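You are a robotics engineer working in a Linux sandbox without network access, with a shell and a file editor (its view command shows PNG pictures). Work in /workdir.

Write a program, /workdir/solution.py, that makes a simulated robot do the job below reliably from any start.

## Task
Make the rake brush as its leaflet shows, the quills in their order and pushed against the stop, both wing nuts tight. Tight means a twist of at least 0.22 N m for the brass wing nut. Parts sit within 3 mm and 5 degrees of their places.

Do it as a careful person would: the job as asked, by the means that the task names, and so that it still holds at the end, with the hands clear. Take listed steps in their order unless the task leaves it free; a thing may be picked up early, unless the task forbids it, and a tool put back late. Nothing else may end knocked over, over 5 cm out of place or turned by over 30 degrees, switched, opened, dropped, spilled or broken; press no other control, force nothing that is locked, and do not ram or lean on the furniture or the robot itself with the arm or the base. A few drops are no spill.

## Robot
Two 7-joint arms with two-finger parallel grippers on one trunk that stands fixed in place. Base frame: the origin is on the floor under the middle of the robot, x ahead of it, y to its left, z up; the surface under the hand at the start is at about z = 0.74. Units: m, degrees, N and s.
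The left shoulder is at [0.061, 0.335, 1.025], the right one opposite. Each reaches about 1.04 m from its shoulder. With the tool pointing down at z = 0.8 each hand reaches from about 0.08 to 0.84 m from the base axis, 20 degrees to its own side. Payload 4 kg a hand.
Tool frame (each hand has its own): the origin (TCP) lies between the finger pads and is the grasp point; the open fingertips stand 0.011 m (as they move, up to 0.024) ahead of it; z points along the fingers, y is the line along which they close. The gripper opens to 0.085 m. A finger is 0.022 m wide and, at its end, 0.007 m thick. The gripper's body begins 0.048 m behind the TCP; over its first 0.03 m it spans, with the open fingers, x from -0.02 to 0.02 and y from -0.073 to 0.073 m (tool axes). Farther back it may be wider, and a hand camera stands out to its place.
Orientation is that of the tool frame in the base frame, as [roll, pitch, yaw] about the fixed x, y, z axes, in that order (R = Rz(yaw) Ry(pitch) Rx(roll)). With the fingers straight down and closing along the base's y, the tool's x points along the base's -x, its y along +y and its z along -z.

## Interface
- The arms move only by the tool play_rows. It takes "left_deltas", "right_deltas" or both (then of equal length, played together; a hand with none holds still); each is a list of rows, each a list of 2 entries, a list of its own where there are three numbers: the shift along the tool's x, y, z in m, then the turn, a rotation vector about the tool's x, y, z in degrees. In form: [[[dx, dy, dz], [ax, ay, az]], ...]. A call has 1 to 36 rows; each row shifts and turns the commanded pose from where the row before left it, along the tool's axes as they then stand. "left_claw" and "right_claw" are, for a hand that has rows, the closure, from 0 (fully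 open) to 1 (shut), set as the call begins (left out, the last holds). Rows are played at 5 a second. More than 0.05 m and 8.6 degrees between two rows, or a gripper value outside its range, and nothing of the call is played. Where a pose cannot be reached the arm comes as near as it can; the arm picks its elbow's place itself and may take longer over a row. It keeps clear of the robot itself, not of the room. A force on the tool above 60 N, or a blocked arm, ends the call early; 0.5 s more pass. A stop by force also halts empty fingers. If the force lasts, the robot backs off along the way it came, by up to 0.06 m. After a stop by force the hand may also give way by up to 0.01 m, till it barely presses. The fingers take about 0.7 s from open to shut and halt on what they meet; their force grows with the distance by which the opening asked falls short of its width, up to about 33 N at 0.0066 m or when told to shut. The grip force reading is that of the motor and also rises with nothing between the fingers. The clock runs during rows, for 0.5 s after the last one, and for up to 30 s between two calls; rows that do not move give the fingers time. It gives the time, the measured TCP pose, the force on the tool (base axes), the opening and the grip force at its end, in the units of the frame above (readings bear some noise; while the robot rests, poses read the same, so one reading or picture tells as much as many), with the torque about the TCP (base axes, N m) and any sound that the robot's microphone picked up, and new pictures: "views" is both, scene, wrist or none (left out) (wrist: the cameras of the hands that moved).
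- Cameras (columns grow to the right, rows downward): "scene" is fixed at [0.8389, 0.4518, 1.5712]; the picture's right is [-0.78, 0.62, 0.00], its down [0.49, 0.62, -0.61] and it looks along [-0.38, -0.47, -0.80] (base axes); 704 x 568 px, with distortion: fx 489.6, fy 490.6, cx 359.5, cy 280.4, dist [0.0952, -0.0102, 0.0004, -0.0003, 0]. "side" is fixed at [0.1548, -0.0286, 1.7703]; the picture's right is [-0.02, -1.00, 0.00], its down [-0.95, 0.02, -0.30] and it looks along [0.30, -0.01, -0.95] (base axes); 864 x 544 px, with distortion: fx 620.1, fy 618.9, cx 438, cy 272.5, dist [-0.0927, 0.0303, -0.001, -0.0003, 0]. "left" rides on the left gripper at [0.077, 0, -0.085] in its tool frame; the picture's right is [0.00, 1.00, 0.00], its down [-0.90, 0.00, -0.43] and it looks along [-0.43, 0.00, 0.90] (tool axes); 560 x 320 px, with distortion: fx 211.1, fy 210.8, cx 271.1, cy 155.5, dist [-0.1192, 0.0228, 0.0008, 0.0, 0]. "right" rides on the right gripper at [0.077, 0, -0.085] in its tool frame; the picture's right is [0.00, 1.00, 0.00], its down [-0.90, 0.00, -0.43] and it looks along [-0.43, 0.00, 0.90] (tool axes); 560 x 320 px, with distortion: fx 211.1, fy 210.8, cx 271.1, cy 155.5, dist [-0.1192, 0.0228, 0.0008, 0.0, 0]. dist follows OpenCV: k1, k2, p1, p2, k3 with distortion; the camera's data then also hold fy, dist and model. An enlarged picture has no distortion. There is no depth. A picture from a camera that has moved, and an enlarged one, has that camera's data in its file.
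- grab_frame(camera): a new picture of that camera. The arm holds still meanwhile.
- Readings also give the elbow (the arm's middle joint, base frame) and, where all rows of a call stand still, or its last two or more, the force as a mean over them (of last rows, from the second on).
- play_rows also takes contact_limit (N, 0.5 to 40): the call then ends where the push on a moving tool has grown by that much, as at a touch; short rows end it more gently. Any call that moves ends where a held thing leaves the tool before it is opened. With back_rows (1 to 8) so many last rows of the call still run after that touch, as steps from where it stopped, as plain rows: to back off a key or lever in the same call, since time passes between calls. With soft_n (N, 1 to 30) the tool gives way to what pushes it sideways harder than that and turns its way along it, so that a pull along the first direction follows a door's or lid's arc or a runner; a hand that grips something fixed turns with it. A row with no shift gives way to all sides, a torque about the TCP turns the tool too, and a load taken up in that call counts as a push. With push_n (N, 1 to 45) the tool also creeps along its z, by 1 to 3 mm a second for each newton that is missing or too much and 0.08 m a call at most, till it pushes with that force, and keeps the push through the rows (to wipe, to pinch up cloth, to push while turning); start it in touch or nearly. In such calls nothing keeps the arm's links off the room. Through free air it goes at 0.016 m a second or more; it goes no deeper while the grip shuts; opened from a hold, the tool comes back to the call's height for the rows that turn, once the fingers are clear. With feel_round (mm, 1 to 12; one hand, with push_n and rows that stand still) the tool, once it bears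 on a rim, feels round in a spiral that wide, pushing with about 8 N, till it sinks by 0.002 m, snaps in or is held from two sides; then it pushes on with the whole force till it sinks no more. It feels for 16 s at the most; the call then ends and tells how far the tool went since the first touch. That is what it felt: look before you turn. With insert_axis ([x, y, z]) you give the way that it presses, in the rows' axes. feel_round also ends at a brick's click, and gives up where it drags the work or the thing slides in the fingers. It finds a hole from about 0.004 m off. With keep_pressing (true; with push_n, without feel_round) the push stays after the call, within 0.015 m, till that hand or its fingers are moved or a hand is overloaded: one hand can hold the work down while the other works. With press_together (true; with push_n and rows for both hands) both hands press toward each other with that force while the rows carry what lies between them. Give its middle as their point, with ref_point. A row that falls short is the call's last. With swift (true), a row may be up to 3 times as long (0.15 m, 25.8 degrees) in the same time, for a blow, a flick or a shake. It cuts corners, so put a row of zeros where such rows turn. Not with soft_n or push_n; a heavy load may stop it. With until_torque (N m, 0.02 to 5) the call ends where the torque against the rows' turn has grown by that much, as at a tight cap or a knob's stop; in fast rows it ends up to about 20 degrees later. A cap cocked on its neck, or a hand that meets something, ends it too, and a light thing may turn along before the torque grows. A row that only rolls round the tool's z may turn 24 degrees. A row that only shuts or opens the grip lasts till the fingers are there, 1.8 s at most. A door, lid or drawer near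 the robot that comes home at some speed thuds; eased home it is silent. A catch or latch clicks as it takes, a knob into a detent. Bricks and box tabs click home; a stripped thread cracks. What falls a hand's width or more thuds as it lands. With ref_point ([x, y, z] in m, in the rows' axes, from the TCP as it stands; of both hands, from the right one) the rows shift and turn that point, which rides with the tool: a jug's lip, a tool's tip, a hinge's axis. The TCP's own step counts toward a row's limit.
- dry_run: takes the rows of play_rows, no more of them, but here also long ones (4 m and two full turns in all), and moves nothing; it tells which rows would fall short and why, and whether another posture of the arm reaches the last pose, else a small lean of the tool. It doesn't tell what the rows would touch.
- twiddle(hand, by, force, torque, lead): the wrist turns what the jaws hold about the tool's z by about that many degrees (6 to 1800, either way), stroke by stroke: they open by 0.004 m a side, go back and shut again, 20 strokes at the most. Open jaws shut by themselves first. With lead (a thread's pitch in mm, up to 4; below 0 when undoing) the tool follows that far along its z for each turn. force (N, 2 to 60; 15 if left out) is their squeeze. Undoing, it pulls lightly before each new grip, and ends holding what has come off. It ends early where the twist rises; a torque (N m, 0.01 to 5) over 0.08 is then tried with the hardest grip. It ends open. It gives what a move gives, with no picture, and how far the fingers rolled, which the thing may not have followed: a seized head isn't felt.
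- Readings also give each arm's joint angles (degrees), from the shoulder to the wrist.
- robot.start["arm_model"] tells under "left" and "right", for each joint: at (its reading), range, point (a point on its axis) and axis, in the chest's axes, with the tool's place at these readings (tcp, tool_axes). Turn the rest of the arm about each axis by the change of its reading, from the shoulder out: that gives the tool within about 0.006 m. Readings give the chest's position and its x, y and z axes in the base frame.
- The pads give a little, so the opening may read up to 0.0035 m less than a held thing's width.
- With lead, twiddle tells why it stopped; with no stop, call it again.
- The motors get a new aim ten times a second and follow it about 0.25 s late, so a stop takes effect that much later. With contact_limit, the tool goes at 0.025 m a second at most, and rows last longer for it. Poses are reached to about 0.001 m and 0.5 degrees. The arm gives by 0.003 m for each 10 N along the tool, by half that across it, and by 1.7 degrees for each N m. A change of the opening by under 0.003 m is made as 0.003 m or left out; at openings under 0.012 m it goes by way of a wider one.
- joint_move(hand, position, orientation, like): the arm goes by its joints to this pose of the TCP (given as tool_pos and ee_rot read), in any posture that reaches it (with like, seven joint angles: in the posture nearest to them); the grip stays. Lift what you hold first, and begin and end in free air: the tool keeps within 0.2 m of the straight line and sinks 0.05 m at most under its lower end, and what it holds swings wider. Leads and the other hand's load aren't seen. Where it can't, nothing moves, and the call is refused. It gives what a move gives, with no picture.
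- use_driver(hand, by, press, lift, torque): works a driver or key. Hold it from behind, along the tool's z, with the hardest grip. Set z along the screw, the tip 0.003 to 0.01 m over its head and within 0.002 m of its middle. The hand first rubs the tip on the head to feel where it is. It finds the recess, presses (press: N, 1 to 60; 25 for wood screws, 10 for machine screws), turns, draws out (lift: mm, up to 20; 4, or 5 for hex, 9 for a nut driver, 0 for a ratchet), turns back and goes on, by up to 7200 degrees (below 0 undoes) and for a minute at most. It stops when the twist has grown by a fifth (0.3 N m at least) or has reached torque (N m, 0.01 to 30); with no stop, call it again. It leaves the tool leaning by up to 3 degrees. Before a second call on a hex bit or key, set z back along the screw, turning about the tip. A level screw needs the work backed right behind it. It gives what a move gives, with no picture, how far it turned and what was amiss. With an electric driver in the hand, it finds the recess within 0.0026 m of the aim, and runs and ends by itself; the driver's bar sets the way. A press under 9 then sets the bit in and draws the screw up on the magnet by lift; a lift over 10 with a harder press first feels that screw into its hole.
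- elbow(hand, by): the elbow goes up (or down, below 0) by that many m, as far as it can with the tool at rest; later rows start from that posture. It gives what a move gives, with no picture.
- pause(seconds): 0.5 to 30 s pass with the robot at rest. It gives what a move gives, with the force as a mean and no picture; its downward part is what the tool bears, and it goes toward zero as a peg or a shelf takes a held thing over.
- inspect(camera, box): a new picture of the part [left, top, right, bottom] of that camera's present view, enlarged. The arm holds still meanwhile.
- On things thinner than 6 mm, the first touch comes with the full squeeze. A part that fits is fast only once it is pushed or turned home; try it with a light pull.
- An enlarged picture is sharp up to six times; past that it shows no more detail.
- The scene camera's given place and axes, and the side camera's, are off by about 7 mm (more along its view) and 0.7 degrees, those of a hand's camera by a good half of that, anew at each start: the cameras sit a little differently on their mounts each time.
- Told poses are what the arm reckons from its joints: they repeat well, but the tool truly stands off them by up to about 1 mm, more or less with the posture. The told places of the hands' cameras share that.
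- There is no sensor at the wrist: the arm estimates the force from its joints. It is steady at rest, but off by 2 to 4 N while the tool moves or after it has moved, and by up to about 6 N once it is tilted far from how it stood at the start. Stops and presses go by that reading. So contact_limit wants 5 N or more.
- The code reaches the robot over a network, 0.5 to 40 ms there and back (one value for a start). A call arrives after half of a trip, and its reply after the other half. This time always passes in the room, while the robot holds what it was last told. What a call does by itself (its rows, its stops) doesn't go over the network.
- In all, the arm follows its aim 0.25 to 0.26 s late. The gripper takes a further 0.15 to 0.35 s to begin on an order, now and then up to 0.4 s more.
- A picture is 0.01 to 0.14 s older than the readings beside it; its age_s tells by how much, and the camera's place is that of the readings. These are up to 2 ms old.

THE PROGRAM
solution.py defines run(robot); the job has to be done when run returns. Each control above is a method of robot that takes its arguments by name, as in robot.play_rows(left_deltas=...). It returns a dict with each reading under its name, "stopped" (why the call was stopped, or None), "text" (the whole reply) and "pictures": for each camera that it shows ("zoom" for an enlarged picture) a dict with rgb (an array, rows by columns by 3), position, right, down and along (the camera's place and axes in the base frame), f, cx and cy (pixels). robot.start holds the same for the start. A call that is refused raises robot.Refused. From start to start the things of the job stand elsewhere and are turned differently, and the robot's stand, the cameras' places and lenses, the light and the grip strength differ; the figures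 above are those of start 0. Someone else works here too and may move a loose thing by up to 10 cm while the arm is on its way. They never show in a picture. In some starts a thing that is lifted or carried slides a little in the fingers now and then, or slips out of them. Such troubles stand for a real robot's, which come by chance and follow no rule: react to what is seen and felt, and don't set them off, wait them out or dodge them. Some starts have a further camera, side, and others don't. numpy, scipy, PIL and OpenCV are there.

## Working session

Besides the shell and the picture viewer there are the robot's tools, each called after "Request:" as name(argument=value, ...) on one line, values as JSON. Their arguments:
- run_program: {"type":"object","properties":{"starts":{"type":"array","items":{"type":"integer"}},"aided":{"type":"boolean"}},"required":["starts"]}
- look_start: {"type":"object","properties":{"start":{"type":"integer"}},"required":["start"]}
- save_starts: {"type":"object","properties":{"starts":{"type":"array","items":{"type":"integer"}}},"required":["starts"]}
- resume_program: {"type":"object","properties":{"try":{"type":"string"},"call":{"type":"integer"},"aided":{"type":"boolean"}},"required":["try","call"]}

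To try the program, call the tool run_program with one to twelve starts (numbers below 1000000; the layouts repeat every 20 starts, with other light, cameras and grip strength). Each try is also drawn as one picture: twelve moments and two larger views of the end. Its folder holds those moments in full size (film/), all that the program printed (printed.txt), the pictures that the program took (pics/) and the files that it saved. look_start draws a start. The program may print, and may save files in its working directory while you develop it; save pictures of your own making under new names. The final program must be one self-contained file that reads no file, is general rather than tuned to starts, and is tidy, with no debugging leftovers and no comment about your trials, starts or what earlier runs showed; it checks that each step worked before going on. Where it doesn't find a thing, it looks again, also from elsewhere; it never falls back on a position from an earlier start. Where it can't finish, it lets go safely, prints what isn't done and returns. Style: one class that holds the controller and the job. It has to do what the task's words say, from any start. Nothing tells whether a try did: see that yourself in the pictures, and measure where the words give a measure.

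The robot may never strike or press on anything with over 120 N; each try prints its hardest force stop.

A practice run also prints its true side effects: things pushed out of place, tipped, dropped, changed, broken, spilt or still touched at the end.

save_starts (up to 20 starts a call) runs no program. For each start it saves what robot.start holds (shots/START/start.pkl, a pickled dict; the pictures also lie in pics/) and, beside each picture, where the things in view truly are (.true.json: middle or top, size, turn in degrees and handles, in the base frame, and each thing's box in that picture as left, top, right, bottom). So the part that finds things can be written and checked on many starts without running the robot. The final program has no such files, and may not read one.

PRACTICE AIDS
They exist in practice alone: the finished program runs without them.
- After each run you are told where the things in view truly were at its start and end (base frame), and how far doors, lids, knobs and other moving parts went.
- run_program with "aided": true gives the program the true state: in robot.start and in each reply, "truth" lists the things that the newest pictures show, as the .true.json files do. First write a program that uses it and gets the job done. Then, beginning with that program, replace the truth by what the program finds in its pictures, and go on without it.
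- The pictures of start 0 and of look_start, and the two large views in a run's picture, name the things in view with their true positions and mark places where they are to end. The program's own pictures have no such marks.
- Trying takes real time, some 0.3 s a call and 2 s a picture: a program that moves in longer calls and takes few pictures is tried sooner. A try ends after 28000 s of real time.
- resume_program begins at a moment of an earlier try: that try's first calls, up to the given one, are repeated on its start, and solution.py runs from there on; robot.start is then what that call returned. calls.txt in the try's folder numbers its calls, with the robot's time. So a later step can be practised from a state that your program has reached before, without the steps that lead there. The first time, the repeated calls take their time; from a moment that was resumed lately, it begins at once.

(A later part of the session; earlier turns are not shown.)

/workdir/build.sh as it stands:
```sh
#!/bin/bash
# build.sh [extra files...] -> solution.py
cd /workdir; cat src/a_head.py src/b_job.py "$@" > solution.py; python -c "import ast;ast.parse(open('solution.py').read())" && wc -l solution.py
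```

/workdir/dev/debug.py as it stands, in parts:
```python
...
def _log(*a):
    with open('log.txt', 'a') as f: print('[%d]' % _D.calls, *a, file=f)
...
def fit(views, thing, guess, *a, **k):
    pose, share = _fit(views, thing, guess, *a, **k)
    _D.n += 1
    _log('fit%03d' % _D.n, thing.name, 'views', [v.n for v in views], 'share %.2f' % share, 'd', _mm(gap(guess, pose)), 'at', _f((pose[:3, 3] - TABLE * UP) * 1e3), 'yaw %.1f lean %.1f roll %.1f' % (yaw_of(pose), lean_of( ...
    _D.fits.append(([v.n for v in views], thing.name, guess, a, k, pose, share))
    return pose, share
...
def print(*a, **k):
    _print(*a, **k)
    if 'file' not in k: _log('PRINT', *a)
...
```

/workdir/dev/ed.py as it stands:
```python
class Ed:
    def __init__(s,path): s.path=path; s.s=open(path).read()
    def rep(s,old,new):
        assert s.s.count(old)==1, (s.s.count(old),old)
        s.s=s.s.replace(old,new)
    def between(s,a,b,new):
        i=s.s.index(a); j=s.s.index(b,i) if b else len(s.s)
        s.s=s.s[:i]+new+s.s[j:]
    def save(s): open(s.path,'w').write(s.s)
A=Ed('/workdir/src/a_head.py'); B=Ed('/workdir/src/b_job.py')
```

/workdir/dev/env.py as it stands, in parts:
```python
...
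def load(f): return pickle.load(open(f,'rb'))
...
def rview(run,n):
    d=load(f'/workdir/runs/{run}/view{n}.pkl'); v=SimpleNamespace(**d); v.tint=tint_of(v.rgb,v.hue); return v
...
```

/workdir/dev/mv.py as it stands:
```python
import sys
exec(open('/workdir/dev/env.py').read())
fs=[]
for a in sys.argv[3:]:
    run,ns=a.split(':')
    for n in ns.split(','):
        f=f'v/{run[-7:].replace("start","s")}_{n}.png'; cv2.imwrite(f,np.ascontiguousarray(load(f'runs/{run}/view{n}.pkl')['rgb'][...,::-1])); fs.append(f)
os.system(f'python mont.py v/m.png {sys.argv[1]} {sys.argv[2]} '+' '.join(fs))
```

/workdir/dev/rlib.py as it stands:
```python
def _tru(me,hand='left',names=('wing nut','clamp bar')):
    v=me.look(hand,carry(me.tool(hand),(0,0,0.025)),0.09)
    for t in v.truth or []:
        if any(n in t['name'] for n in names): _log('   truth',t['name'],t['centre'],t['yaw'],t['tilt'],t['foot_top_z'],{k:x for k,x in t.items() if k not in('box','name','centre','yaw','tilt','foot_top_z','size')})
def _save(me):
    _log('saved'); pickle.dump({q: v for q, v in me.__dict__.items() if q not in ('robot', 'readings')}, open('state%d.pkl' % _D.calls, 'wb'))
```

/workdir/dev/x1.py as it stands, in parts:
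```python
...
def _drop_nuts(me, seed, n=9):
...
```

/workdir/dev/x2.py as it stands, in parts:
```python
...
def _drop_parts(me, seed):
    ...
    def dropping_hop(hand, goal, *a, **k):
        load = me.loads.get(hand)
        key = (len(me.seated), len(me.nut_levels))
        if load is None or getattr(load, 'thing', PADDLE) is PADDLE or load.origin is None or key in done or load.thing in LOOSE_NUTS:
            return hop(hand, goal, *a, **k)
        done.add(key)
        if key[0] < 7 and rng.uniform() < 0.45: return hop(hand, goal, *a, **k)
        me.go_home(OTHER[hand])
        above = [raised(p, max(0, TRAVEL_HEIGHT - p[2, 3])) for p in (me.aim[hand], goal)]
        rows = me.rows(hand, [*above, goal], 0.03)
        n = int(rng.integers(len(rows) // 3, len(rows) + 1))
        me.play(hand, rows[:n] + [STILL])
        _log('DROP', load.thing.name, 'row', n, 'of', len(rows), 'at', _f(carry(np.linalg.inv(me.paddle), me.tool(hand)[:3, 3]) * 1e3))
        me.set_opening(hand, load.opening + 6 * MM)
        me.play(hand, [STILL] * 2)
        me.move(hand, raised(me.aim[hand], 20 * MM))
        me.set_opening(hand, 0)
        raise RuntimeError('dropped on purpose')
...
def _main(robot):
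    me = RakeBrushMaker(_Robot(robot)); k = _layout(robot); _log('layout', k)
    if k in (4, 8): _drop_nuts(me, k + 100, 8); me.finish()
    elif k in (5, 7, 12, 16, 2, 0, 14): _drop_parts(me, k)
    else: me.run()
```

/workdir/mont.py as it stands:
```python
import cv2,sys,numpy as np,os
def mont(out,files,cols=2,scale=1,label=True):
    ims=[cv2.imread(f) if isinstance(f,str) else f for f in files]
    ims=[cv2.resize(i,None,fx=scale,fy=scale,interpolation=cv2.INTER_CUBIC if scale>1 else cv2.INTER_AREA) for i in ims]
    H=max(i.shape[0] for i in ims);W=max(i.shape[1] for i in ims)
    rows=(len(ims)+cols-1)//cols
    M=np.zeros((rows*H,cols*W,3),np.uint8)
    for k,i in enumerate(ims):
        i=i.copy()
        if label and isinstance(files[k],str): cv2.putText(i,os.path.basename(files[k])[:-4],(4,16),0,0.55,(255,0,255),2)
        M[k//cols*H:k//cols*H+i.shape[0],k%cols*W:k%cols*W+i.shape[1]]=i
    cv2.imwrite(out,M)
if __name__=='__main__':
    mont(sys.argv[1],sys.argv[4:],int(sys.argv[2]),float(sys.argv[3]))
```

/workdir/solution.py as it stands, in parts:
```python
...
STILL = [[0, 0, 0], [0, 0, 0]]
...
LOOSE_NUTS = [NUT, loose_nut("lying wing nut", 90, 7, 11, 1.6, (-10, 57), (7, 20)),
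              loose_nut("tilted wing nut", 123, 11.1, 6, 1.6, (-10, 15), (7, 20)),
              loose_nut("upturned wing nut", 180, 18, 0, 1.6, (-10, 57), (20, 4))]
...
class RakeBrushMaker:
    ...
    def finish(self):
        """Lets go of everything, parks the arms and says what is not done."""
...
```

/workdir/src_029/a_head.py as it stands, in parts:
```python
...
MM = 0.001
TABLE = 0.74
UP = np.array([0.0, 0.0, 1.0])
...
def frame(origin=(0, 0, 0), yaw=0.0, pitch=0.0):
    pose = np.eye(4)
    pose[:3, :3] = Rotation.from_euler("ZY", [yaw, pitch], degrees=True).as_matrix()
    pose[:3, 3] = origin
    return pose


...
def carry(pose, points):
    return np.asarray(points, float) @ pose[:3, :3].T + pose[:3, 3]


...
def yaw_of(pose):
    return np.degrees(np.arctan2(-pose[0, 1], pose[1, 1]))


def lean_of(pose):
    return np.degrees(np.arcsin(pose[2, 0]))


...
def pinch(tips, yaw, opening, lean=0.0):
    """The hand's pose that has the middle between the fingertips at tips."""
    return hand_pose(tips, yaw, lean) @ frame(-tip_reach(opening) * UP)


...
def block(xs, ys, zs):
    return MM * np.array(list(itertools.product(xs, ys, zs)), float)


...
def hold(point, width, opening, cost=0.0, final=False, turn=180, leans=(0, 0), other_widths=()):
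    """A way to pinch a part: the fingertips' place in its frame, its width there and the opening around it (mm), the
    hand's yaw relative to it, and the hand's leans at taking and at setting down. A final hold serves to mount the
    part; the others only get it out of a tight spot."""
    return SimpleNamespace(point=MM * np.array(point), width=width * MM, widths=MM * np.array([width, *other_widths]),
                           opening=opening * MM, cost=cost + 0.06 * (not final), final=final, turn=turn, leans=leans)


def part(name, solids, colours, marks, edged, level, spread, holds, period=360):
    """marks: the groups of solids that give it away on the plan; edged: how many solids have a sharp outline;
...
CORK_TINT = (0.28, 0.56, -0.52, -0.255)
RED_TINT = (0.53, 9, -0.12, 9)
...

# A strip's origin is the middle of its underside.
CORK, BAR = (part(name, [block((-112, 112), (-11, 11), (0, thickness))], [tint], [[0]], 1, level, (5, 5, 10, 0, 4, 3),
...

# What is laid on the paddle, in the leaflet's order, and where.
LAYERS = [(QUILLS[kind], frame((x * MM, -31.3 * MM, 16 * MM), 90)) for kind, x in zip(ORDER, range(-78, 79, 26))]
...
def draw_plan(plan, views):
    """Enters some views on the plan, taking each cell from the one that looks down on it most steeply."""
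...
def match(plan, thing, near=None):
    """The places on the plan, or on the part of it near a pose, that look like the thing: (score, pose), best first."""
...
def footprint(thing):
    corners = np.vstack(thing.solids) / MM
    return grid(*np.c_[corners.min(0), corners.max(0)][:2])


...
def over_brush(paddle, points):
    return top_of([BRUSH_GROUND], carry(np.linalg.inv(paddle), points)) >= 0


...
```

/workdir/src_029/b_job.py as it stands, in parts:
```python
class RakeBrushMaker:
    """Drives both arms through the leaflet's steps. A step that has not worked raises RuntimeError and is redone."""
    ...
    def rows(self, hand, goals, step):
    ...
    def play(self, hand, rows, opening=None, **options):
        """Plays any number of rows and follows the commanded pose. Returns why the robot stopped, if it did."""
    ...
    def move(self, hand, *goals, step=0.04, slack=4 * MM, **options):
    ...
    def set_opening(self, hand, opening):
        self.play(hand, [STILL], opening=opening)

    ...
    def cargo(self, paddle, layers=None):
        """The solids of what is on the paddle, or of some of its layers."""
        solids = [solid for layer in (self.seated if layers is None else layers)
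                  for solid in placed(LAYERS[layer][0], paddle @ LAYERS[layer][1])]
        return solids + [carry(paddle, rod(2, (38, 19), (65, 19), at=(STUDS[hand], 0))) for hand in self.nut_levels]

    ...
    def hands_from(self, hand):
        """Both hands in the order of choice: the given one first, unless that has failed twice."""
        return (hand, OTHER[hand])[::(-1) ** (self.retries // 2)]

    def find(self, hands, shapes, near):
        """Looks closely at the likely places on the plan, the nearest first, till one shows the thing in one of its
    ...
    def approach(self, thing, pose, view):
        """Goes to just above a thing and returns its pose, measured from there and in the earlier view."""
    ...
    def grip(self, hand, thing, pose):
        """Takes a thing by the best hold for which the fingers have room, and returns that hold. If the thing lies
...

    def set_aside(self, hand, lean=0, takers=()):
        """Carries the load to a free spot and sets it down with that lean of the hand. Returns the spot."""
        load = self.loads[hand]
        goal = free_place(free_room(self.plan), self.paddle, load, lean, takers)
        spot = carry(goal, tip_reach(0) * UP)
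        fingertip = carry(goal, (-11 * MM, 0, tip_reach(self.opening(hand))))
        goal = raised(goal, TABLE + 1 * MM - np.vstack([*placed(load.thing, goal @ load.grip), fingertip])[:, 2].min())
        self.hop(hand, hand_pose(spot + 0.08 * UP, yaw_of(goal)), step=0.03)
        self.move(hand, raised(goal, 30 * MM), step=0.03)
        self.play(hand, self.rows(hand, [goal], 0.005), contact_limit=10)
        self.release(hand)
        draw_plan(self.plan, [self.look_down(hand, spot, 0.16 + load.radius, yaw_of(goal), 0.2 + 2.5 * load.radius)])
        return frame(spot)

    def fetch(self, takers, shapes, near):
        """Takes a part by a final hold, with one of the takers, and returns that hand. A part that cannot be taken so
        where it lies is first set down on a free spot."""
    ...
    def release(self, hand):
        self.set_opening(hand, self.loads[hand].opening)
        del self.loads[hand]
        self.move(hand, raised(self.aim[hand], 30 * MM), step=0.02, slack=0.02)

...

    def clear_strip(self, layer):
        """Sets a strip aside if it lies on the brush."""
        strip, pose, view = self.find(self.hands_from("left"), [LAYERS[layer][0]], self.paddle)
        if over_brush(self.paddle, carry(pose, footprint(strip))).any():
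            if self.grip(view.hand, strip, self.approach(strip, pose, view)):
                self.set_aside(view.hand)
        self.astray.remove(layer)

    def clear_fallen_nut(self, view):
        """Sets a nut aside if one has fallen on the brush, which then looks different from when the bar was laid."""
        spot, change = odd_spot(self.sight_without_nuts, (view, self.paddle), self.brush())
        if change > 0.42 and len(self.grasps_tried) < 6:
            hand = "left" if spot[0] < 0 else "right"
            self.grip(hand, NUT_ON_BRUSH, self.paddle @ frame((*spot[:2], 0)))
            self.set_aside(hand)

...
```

View /workdir/v/m.png

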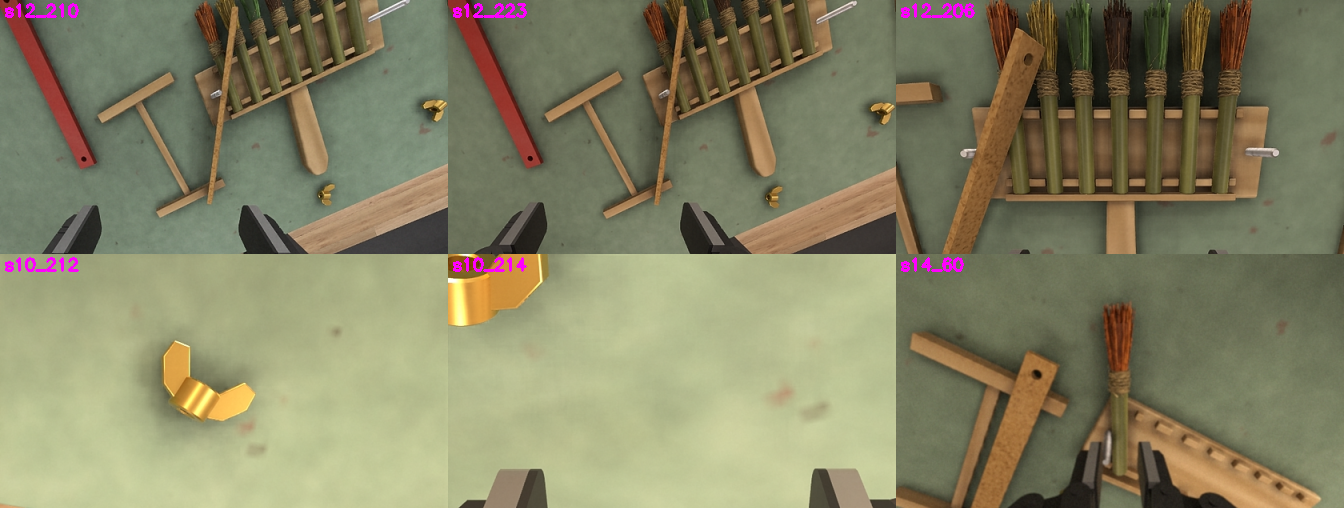

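```bash
cd /workdir && for r in 029_start8 029_start4; do echo $r; grep -E "DROP|truth|HOLD|== |PRINT|approach|STOP" runs/$r/log.txt | cut -c1-120 | awk '{k=$2 $3 $4 $5; if (k==last) next; last=k; print}' | grep -v "get_bearings" | head -70; done
```

```text
029_start8
[28] == make_room
[46] approach wing nut at 359.1 48.6 0.0 yaw 176 lean 0.0
[49] DROP 0
[53]    truth [0.482, 0.136, 0.747] -122.0 90 [0.735, 0.759]
[53]    truth [0.304, 0.026, 0.749] -71.0 0 [0.74, 0.758]
[58] approach lying wing nut at 474.1 140.7 7.0 yaw -32 lean -0.0
[60] == set_aside right 57
[71] approach wing nut at 452.9 -73.2 0.0 yaw 2 lean 0.0
[74] DROP 1
[78]    truth [0.474, -0.123, 0.749] -123.0 0 [0.74, 0.758]
[78]    truth [0.304, 0.026, 0.749] -71.0 0 [0.74, 0.758]
[83] approach wing nut at 474.5 -124.3 0.0 yaw 148 lean 0.0
[86] DROP 2
[90]    truth [0.406, 0.185, 0.749] 123.0 180 [0.74, 0.758]
[90]    truth [0.304, 0.026, 0.749] -71.0 0 [0.74, 0.758]
[103] PRINT Setback 3 the wing nut is not to be seen
[120] approach wing nut at 303.5 26.4 0.0 yaw 19 lean 0.0
[123] DROP 3
[127]    truth [0.406, 0.185, 0.749] 123.0 180 [0.74, 0.758]
[127]    truth [0.479, -0.135, 0.749] -82.0 0 [0.74, 0.758]
[132] approach upturned wing nut at 406.9 183.9 18.0 yaw 33 lean 0.0
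[133] HOLD upturned wing nut 0.0 -20.0 -16.4 open 16 turn 90 
[135] == set_aside left 0
[146] approach upturned wing nut at 397.4 157.9 18.0 yaw 91 lean 0.0
[148] == set_aside left 57
[159] PRINT Setback 4 the lying wing nut is not where it was
[176] approach lying wing nut at 399.7 158.5 7.0 yaw -120 lean -0.0
[178] STOP play_rows stopped in row 1 (left hand): the held thing left the tool; the commanded pose is now the measured 
[178] == set_aside left 57
[189] approach wing nut at 388.6 141.1 0.0 yaw 135 lean 0.0
[193] PRINT l last):
029_start4
[28] == make_room
[32] approach lying wing nut at 345.2 135.3 7.0 yaw -50 lean -0.0
[34] == set_aside left 57
[45] approach wing nut at 368.9 110.7 0.0 yaw 81 lean 0.0
[48] DROP 0
[52]    truth [0.478, 0.089, 0.749] 114.0 0 [0.74, 0.758]
[52]    truth [0.426, -0.144, 0.749] -36.0 0 [0.74, 0.758]
[57] approach wing nut at 426.5 -144.3 0.0 yaw 53 lean 0.0
[60] DROP 1
[64]    truth [0.478, 0.089, 0.749] 114.0 0 [0.74, 0.758]
[64]    truth [0.479, -0.156, 0.747] -10.0 111 [0.735, 0.759]
[69] approach wing nut at 477.5 87.8 0.0 yaw 23 lean 0.0
[72] DROP 2
[76]    truth [0.484, 0.103, 0.749] 68.0 0 [0.74, 0.758]
[76]    truth [0.479, -0.156, 0.747] -10.0 111 [0.735, 0.759]
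[81] approach lying wing nut at 481.0 -147.1 7.0 yaw -100 lean -0.0
[82] HOLD lying wing nut 18.0 0.0 -5.4 open 46 turn 180 
[84] == set_aside right 0
[95] approach lying wing nut at 416.4 -112.4 7.0 yaw -58 lean -0.0
[97] == set_aside right 57
[108] approach wing nut at 429.8 -111.0 0.0 yaw 74 lean 0.0
[111] DROP 3
[115]    truth [0.484, 0.103, 0.749] 68.0 0 [0.74, 0.758]
[115]    truth [0.408, -0.16, 0.747] 80.0 90 [0.735, 0.759]
[120] approach wing nut at 483.7 101.5 0.0 yaw 158 lean 0.0
[123] DROP 4
[127]    truth [0.503, 0.048, 0.747] -60.0 90 [0.739, 0.755]
[127]    truth [0.408, -0.16, 0.747] 80.0 90 [0.735, 0.759]
[132] approach lying wing nut at 417.5 -160.8 7.0 yaw 169 lean 0.0
[133] HOLD lying wing nut 11.0 -7.0 -5.4 open 32 turn 90 
[135] == set_aside right 0
[146] approach lying wing nut at 421.9 -138.0 7.0 yaw -175 lean -0.0
[148] == set_aside right 57
[159] approach wing nut at 411.3 -130.1 0.0 yaw 6 lean 0.0
[162] DROP 5
[166]    truth [0.503, 0.048, 0.747] -60.0 90 [0.739, 0.755]
[166]    truth [0.426, -0.173, 0.749] -96.0 0 [0.74, 0.758]
[171] approach lying wing nut at 494.6 42.6 7.0 yaw 30 lean 0.0
[172] HOLD lying wing nut 11.0 7.0 -5.4 open 32 turn 90 
[174] == set_aside left 0
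[185] approach lying wing nut at 473.8 55.1 7.0 yaw 36 lean 0.0
[187] == set_aside left 57
[198] approach wing nut at 458.2 48.4 0.0 yaw 73 lean 0.0
[201] DROP 6
[205]    truth [0.475, 0.146, 0.757] 94.0 137 [0.739, 0.775]
[205]    truth [0.426, -0.173, 0.749] -96.0 0 [0.74, 0.758]
[210] approach wing nut at 425.6 -172.0 0.0 yaw 174 lean 0.0
[211] HOLD wing nut 0.0 -20.0 7.0 open 16 turn 90 
[213] == set_aside right 0
[224] approach wing nut at 402.8 -137.6 0.0 yaw 70 lean 0.0
[227] DROP 7
[231]    truth [0.475, 0.146, 0.757] 94.0 137 [0.739, 0.775]
[231]    truth [0.428, -0.167, 0.749] 116.0 0 [0.74, 0.758]
[231] == finish
[232] PRINT Not done: laying the pine quill; laying the flax quill; laying the iris quill; laying the coconut quill; lay
```

```bash
cd /workdir && awk '{n=substr($1,2)+0} (n>=90 && n<=103) || (n>=148 && n<=159) || (n>=176 && n<=180)' runs/029_start8/log.txt | cut -c1-150 | awk '$2 !~ /^fit/ || $0 ~ /share 0.[4-9]|share 1/'; ls runs/029_start8/view{9,10,15}?.pkl | tr '\n' ' '
```

```text
[90]    truth [0.406, 0.185, 0.749] 123.0 180 [0.74, 0.758]
[90]    truth [0.304, 0.026, 0.749] -71.0 0 [0.74, 0.758]
[96] move left miss 0.8 -0.6 -2.8 0.1 0.2 0.1 F 0.6 -1.3 0.9 j 45 68 -39 36 27 87 114
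[103] PRINT Setback 3 the wing nut is not to be seen
[103] == get_bearings
[148] opening left 0.0 -> 33.9
[148] == set_aside left 57
[152] opening left 46.0 -> 45.5
[157] fit074 lying wing nut views [157] share 1.00 d -0.7 -2.4 0.0 19.6 0.0 -0.3 at 400.3 157.9 7.0 yaw -120.3 lean -0.0 roll 19.6
[159] fit077 lying wing nut views [157, 159] share 0.49 d -0.3 -0.5 0.8 -0.3 -0.0 0.1 at 399.8 158.5 7.6 yaw -120.2 lean -0.0 roll 19.2
[159] fit078 lying wing nut views [157, 159] share 0.48 d -0.0 0.0 -0.0 0.0 -0.0 -0.0 at 399.8 158.5 7.6 yaw -120.2 lean -0.0 roll 19.2
[159] PRINT Setback 4 the lying wing nut is not where it was
[159] == get_bearings
[176] fit088 lying wing nut views [174, 176] share 0.99 d -0.1 0.0 0.1 0.1 0.0 -0.1 at 399.7 158.5 7.1 yaw -120.4 lean -0.1 roll 19.9
[176] fit089 lying wing nut views [174, 176] share 0.99 d -0.0 0.0 -0.0 -0.0 0.0 -0.0 at 399.7 158.5 7.1 yaw -120.4 lean -0.1 roll 19.9
[176] approach lying wing nut at 399.7 158.5 7.0 yaw -120 lean -0.0
[177] move left miss -0.7 0.1 0.5 -0.0 0.1 -0.2 F 0.4 -0.9 -0.3 j 30 38 -10 119 34 29 52
[178] STOP play_rows stopped in row 1 (left hand): the held thing left the tool; the commanded pose is now the measured one
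[178] opening left 0.0 -> 13.6
[178] == set_aside left 57
runs/029_start8/view101.pkl runs/029_start8/view103.pkl runs/029_start8/view107.pkl runs/029_start8/view109.pkl runs/029_start8/view155.pkl runs/029_start8/view157.pkl runs/029_start8/view159.pkl runs/029_start8/view90.pkl runs/029_start8/view93.pkl runs/029_start8/view97.pkl 
```

```bash
cd /workdir && python dev/mv.py 4 0.6 029_start8:90,93,97,101,103,157,159,176
```

```text
(no output)
```

View /workdir/v/m.png

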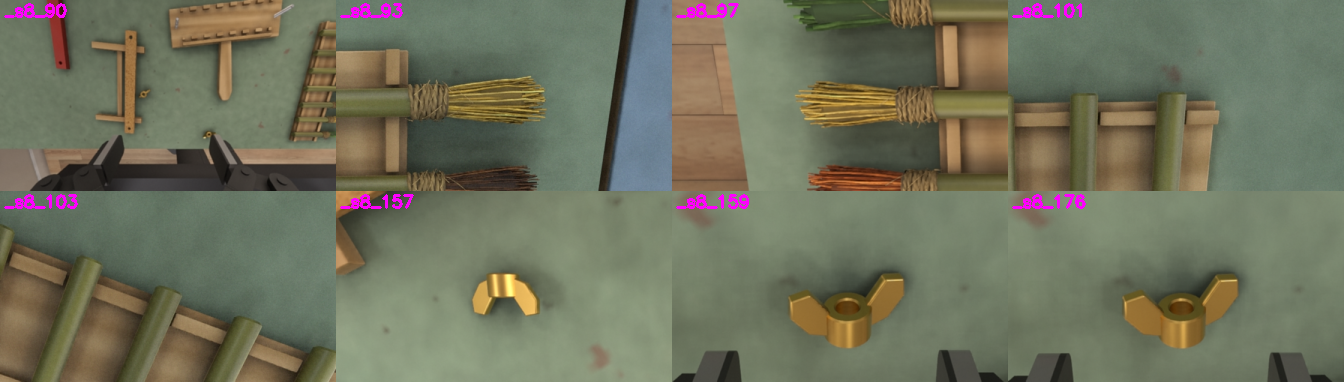

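```bash
cd /workdir && cat > /tmp/e.py <<'E'
exec(open('/workdir/dev/ed.py').read())
A.between("# A strip's origin is the middle of its underside.", "# What is laid on the paddle", '''
def strip_shapes(name, tint, thickness, level, height):
    """A strip lying flat, with its origin in the middle of its underside, and the same strip fallen on its edge."""
    places = [(along, abs(along + 18) / 600) for along in range(-58, 43, 10)]
    flat = part(name, [block((-112, 112), (-11, 11), (0, thickness))], [tint], [[0]], 1, level, (5, 5, 10, 0, 4, 3),
                [hold((along, 0, height), 22, 34, cost, True, 0) for along, cost in places], 180)
    on_edge = part(name + " on its edge", [block((-112, 112), (-thickness / 2, thickness / 2), (-11, 11))], [tint], [[0]],
                   1, 11, (5, 5, 15, 15, 4, 3), [hold((along, 0, -3), thickness, 34, cost, turn=0, other_widths=(14, 22))
                                                 for along, cost in places], 180)
    return flat, on_edge


CORK, CORK_ON_EDGE = strip_shapes("cork strip", CORK_TINT, 6, 12, 1)
BAR, BAR_ON_EDGE = strip_shapes("red clamp bar", RED_TINT, 12, 0, 3)

''')
B.rep('''    def set_aside(self, hand, lean=0, takers=()):
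        """Carries the load to a free spot and sets it down with that lean of the hand. Returns the spot."""''','''    def set_aside(self, hand, lean=0, takers=(), tip_over=False):
        """Carries the load to a free spot and sets it down with that lean of the hand. Returns the spot."""''')
B.rep('''        self.play(hand, self.rows(hand, [goal], 0.005), contact_limit=10)
        self.release(hand)
        draw_plan''','''        self.play(hand, self.rows(hand, [goal], 0.005), contact_limit=10)
        if tip_over:
            self.set_opening(hand, load.opening)
            beside = pinch(spot + 15 * MM * UP, yaw_of(goal), load.opening)
            self.move(hand, beside, beside @ frame((0, 30 * MM, -8 * MM)), step=0.01)
        self.release(hand)
        draw_plan''')
B.between('    def clear_strip(', '    def clear_fallen_nut', '''    def clear_strip(self, layer):
        """Lays a strip flat on a free spot if it lies on the brush or stands on its edge."""
        shapes = (CORK, CORK_ON_EDGE) if LAYERS[layer][0] is CORK else (BAR, BAR_ON_EDGE)
        shape, pose, view = self.find(self.hands_from("left"), shapes[:1 + (self.retries > 1)], self.paddle)
        if shape is shapes[1] or over_brush(self.paddle, carry(pose, footprint(shape))).any():
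            if self.grip(view.hand, shape, self.approach(shape, pose, view)):
                self.set_aside(view.hand, tip_over=shape is shapes[1])
        self.astray.remove(layer)

''')
A.save(); B.save()
E
python /tmp/e.py; cat > dev/t26.py <<'E'
exec(open('/workdir/dev/env.py').read()); exec(open('/workdir/src/b_job.py').read())
run='029_start12'; ims=[]
for s,n in ((206,210),(221,223),(235,237),(249,253)):
    me=RakeBrushMaker.__new__(RakeBrushMaker); me.__dict__.update(load(f'runs/{run}/state{s}.pkl'))
    print([(sh.name[-4:],round(float(sc),2),np.round(p[:2,3]*1e3),round(yaw_of(p))) for sh in (CORK,CORK_ON_EDGE) for sc,p in match(me.plan,sh)][:7])
    v=rview(run,n); draw_plan(me.plan,[v]); guess=frame((0.532,0.030,TABLE))
    for sh in (CORK,CORK_ON_EDGE):
        for sc,p in match(me.plan,sh,guess)[:2]:
            q,share=fit([v],sh,p,hidden=me.cargo(me.paddle,[]))
            print(n,sh.name,'%.2f'%sc,'share %.2f'%share,np.round((q[:3,3]-TABLE*UP)*1e3),'yaw %.0f lean %.1f roll %.0f'%(yaw_of(q),lean_of(q),np.degrees(np.arcsin(q[2,1]))))
            if sh is CORK_ON_EDGE:
                for _ in range(2):
                    q,share=fit([v,rview(run,s)],sh,q); print('   two',share,np.round((q[:3,3]-TABLE*UP)*1e3),'yaw %.0f lean %.1f roll %.0f'%(yaw_of(q),lean_of(q),np.degrees(np.arcsin(q[2,1]))))
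print([t for t in v.truth if 'cork' in t['name']])
E
python dev/t26.py
```

```text
[('trip', 0.75, array([532.,  46.]), 152), ('edge', 0.46, array([530.,  42.]), 152), ('edge', 0.4, array([572.,  32.]), 152)]
210 cork strip 0.33 share 0.45 [532.  25.  12.] yaw 148 lean 0.0 roll -0
210 cork strip on its edge 0.77 share 0.94 [523.  41.  19.] yaw 148 lean -1.1 roll 10
   two 0.31690140845070425 [525.  42.  28.] yaw 148 lean -0.3 roll 11
   two 0.8976377952755905 [526.  42.  29.] yaw 148 lean -3.3 roll 17
[('trip', 0.74, array([532.,  46.]), 152), ('edge', 0.45, array([530.,  42.]), 152), ('edge', 0.39, array([572.,  32.]), 152)]
223 cork strip 0.33 share 0.46 [517.  34.  14.] yaw 148 lean 1.2 roll 0
223 cork strip on its edge 0.78 share 0.94 [530.  37.  22.] yaw 148 lean -1.1 roll 8
   two 0.8851351351351351 [529.  40.  30.] yaw 148 lean -3.4 roll 16
   two 0.84375 [529.  40.  30.] yaw 148 lean -3.4 roll 16
[('trip', 0.76, array([532.,  46.]), 152), ('edge', 0.46, array([530.,  42.]), 152), ('edge', 0.4, array([572.,  32.]), 152)]
237 cork strip 0.67 share 0.41 [541.  39.   7.] yaw 148 lean 0.8 roll 0
237 cork strip on its edge 0.56 share 0.89 [539.  39.  11.] yaw 150 lean 0.2 roll 21
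   two 0.9032258064516129 [533.  38.  29.] yaw 148 lean -3.2 roll 17
   two 0.8809523809523809 [532.  38.  30.] yaw 148 lean -3.6 roll 16
[('trip', 0.75, array([532.,  46.]), 152), ('edge', 0.43, array([530.,  42.]), 152)]
253 cork strip 0.67 share 0.40 [544.  39.   6.] yaw 148 lean 1.4 roll -0
253 cork strip on its edge 0.56 share 0.93 [538.  39.  16.] yaw 150 lean 0.6 roll 20
   two 0.9025974025974026 [534.  39.  25.] yaw 148 lean -2.9 roll 18
   two 0.8671875 [533.  40.  26.] yaw 148 lean -3.3 roll 18
253 cork strip on its edge 0.55 share 0.95 [525.  47.  17.] yaw 148 lean -2.3 roll 20
   two 0.92 [528.  43.  25.] yaw 148 lean -3.0 roll 18
   two 0.9126984126984127 [528.  43.  26.] yaw 148 lean -3.1 roll 18
[{'name': 'cork strip', 'centre': [0.526, 0.042, 0.77], 'size': [0.224, 0.022, 0.006], 'yaw': -31.0, 'tilt': 72, 'foot_top_z': [0.752, 0.788]}]
```

```bash
cd /workdir && cat > /tmp/e.py <<'E'
exec(open('/workdir/dev/ed.py').read())
X=Ed('/workdir/dev/x2.py')
X.rep('''        me.set_opening(hand, load.opening + 6 * MM)
''','''        rolled = key[0] >= 7 and key[0] < 9 and seed in (4, 8, 13)
        if rolled:
            me.play(hand, [[[0, 0, 0], [8, 0, 0]]] * 8 + [STILL]); _log('ROLLED')
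        me.set_opening(hand, load.opening + 6 * MM)
        if rolled: me.play(hand, [[[0, 0, 0], [-8, 0, 0]]] * 8 + [STILL])
''')
X.rep("if key[0] < 7 and rng.uniform() < 0.45:","if key[0] < 7 and rng.uniform() < (0.8 if seed in (4, 8, 13) else 0.45):")
X.rep('''    if k in (4, 8): _drop_nuts(me, k + 100, 8); me.finish()
    elif k in (5, 7, 12, 16, 2, 0, 14)''','''    if k in (5, 7, 12, 16, 2, 0, 14, 4, 8, 13)''')
X.rep("load.thing in LOOSE_NUTS:","any(load.thing is n for n in LOOSE_NUTS):")
X.save()
E
python /tmp/e.py; ./build.sh dev/debug.py dev/rlib.py dev/x1.py dev/x2.py && rm -rf src_030 && cp -r src src_030; python - <<'E'
# exercise the logger wrappers without a robot
import numpy as np
src=open('/workdir/solution.py').read()
g={}; exec(src,g)
h=g['QUILL_HOLDS'][5]; print('final'*bool(h.final), g['_f'](h.point*1e3), 'open %.0f turn %d'%(h.opening*1e3,h.turn))
E
```

```text
1433 solution.py
 7.5 0.0 -2.5 open 16 turn 180
```

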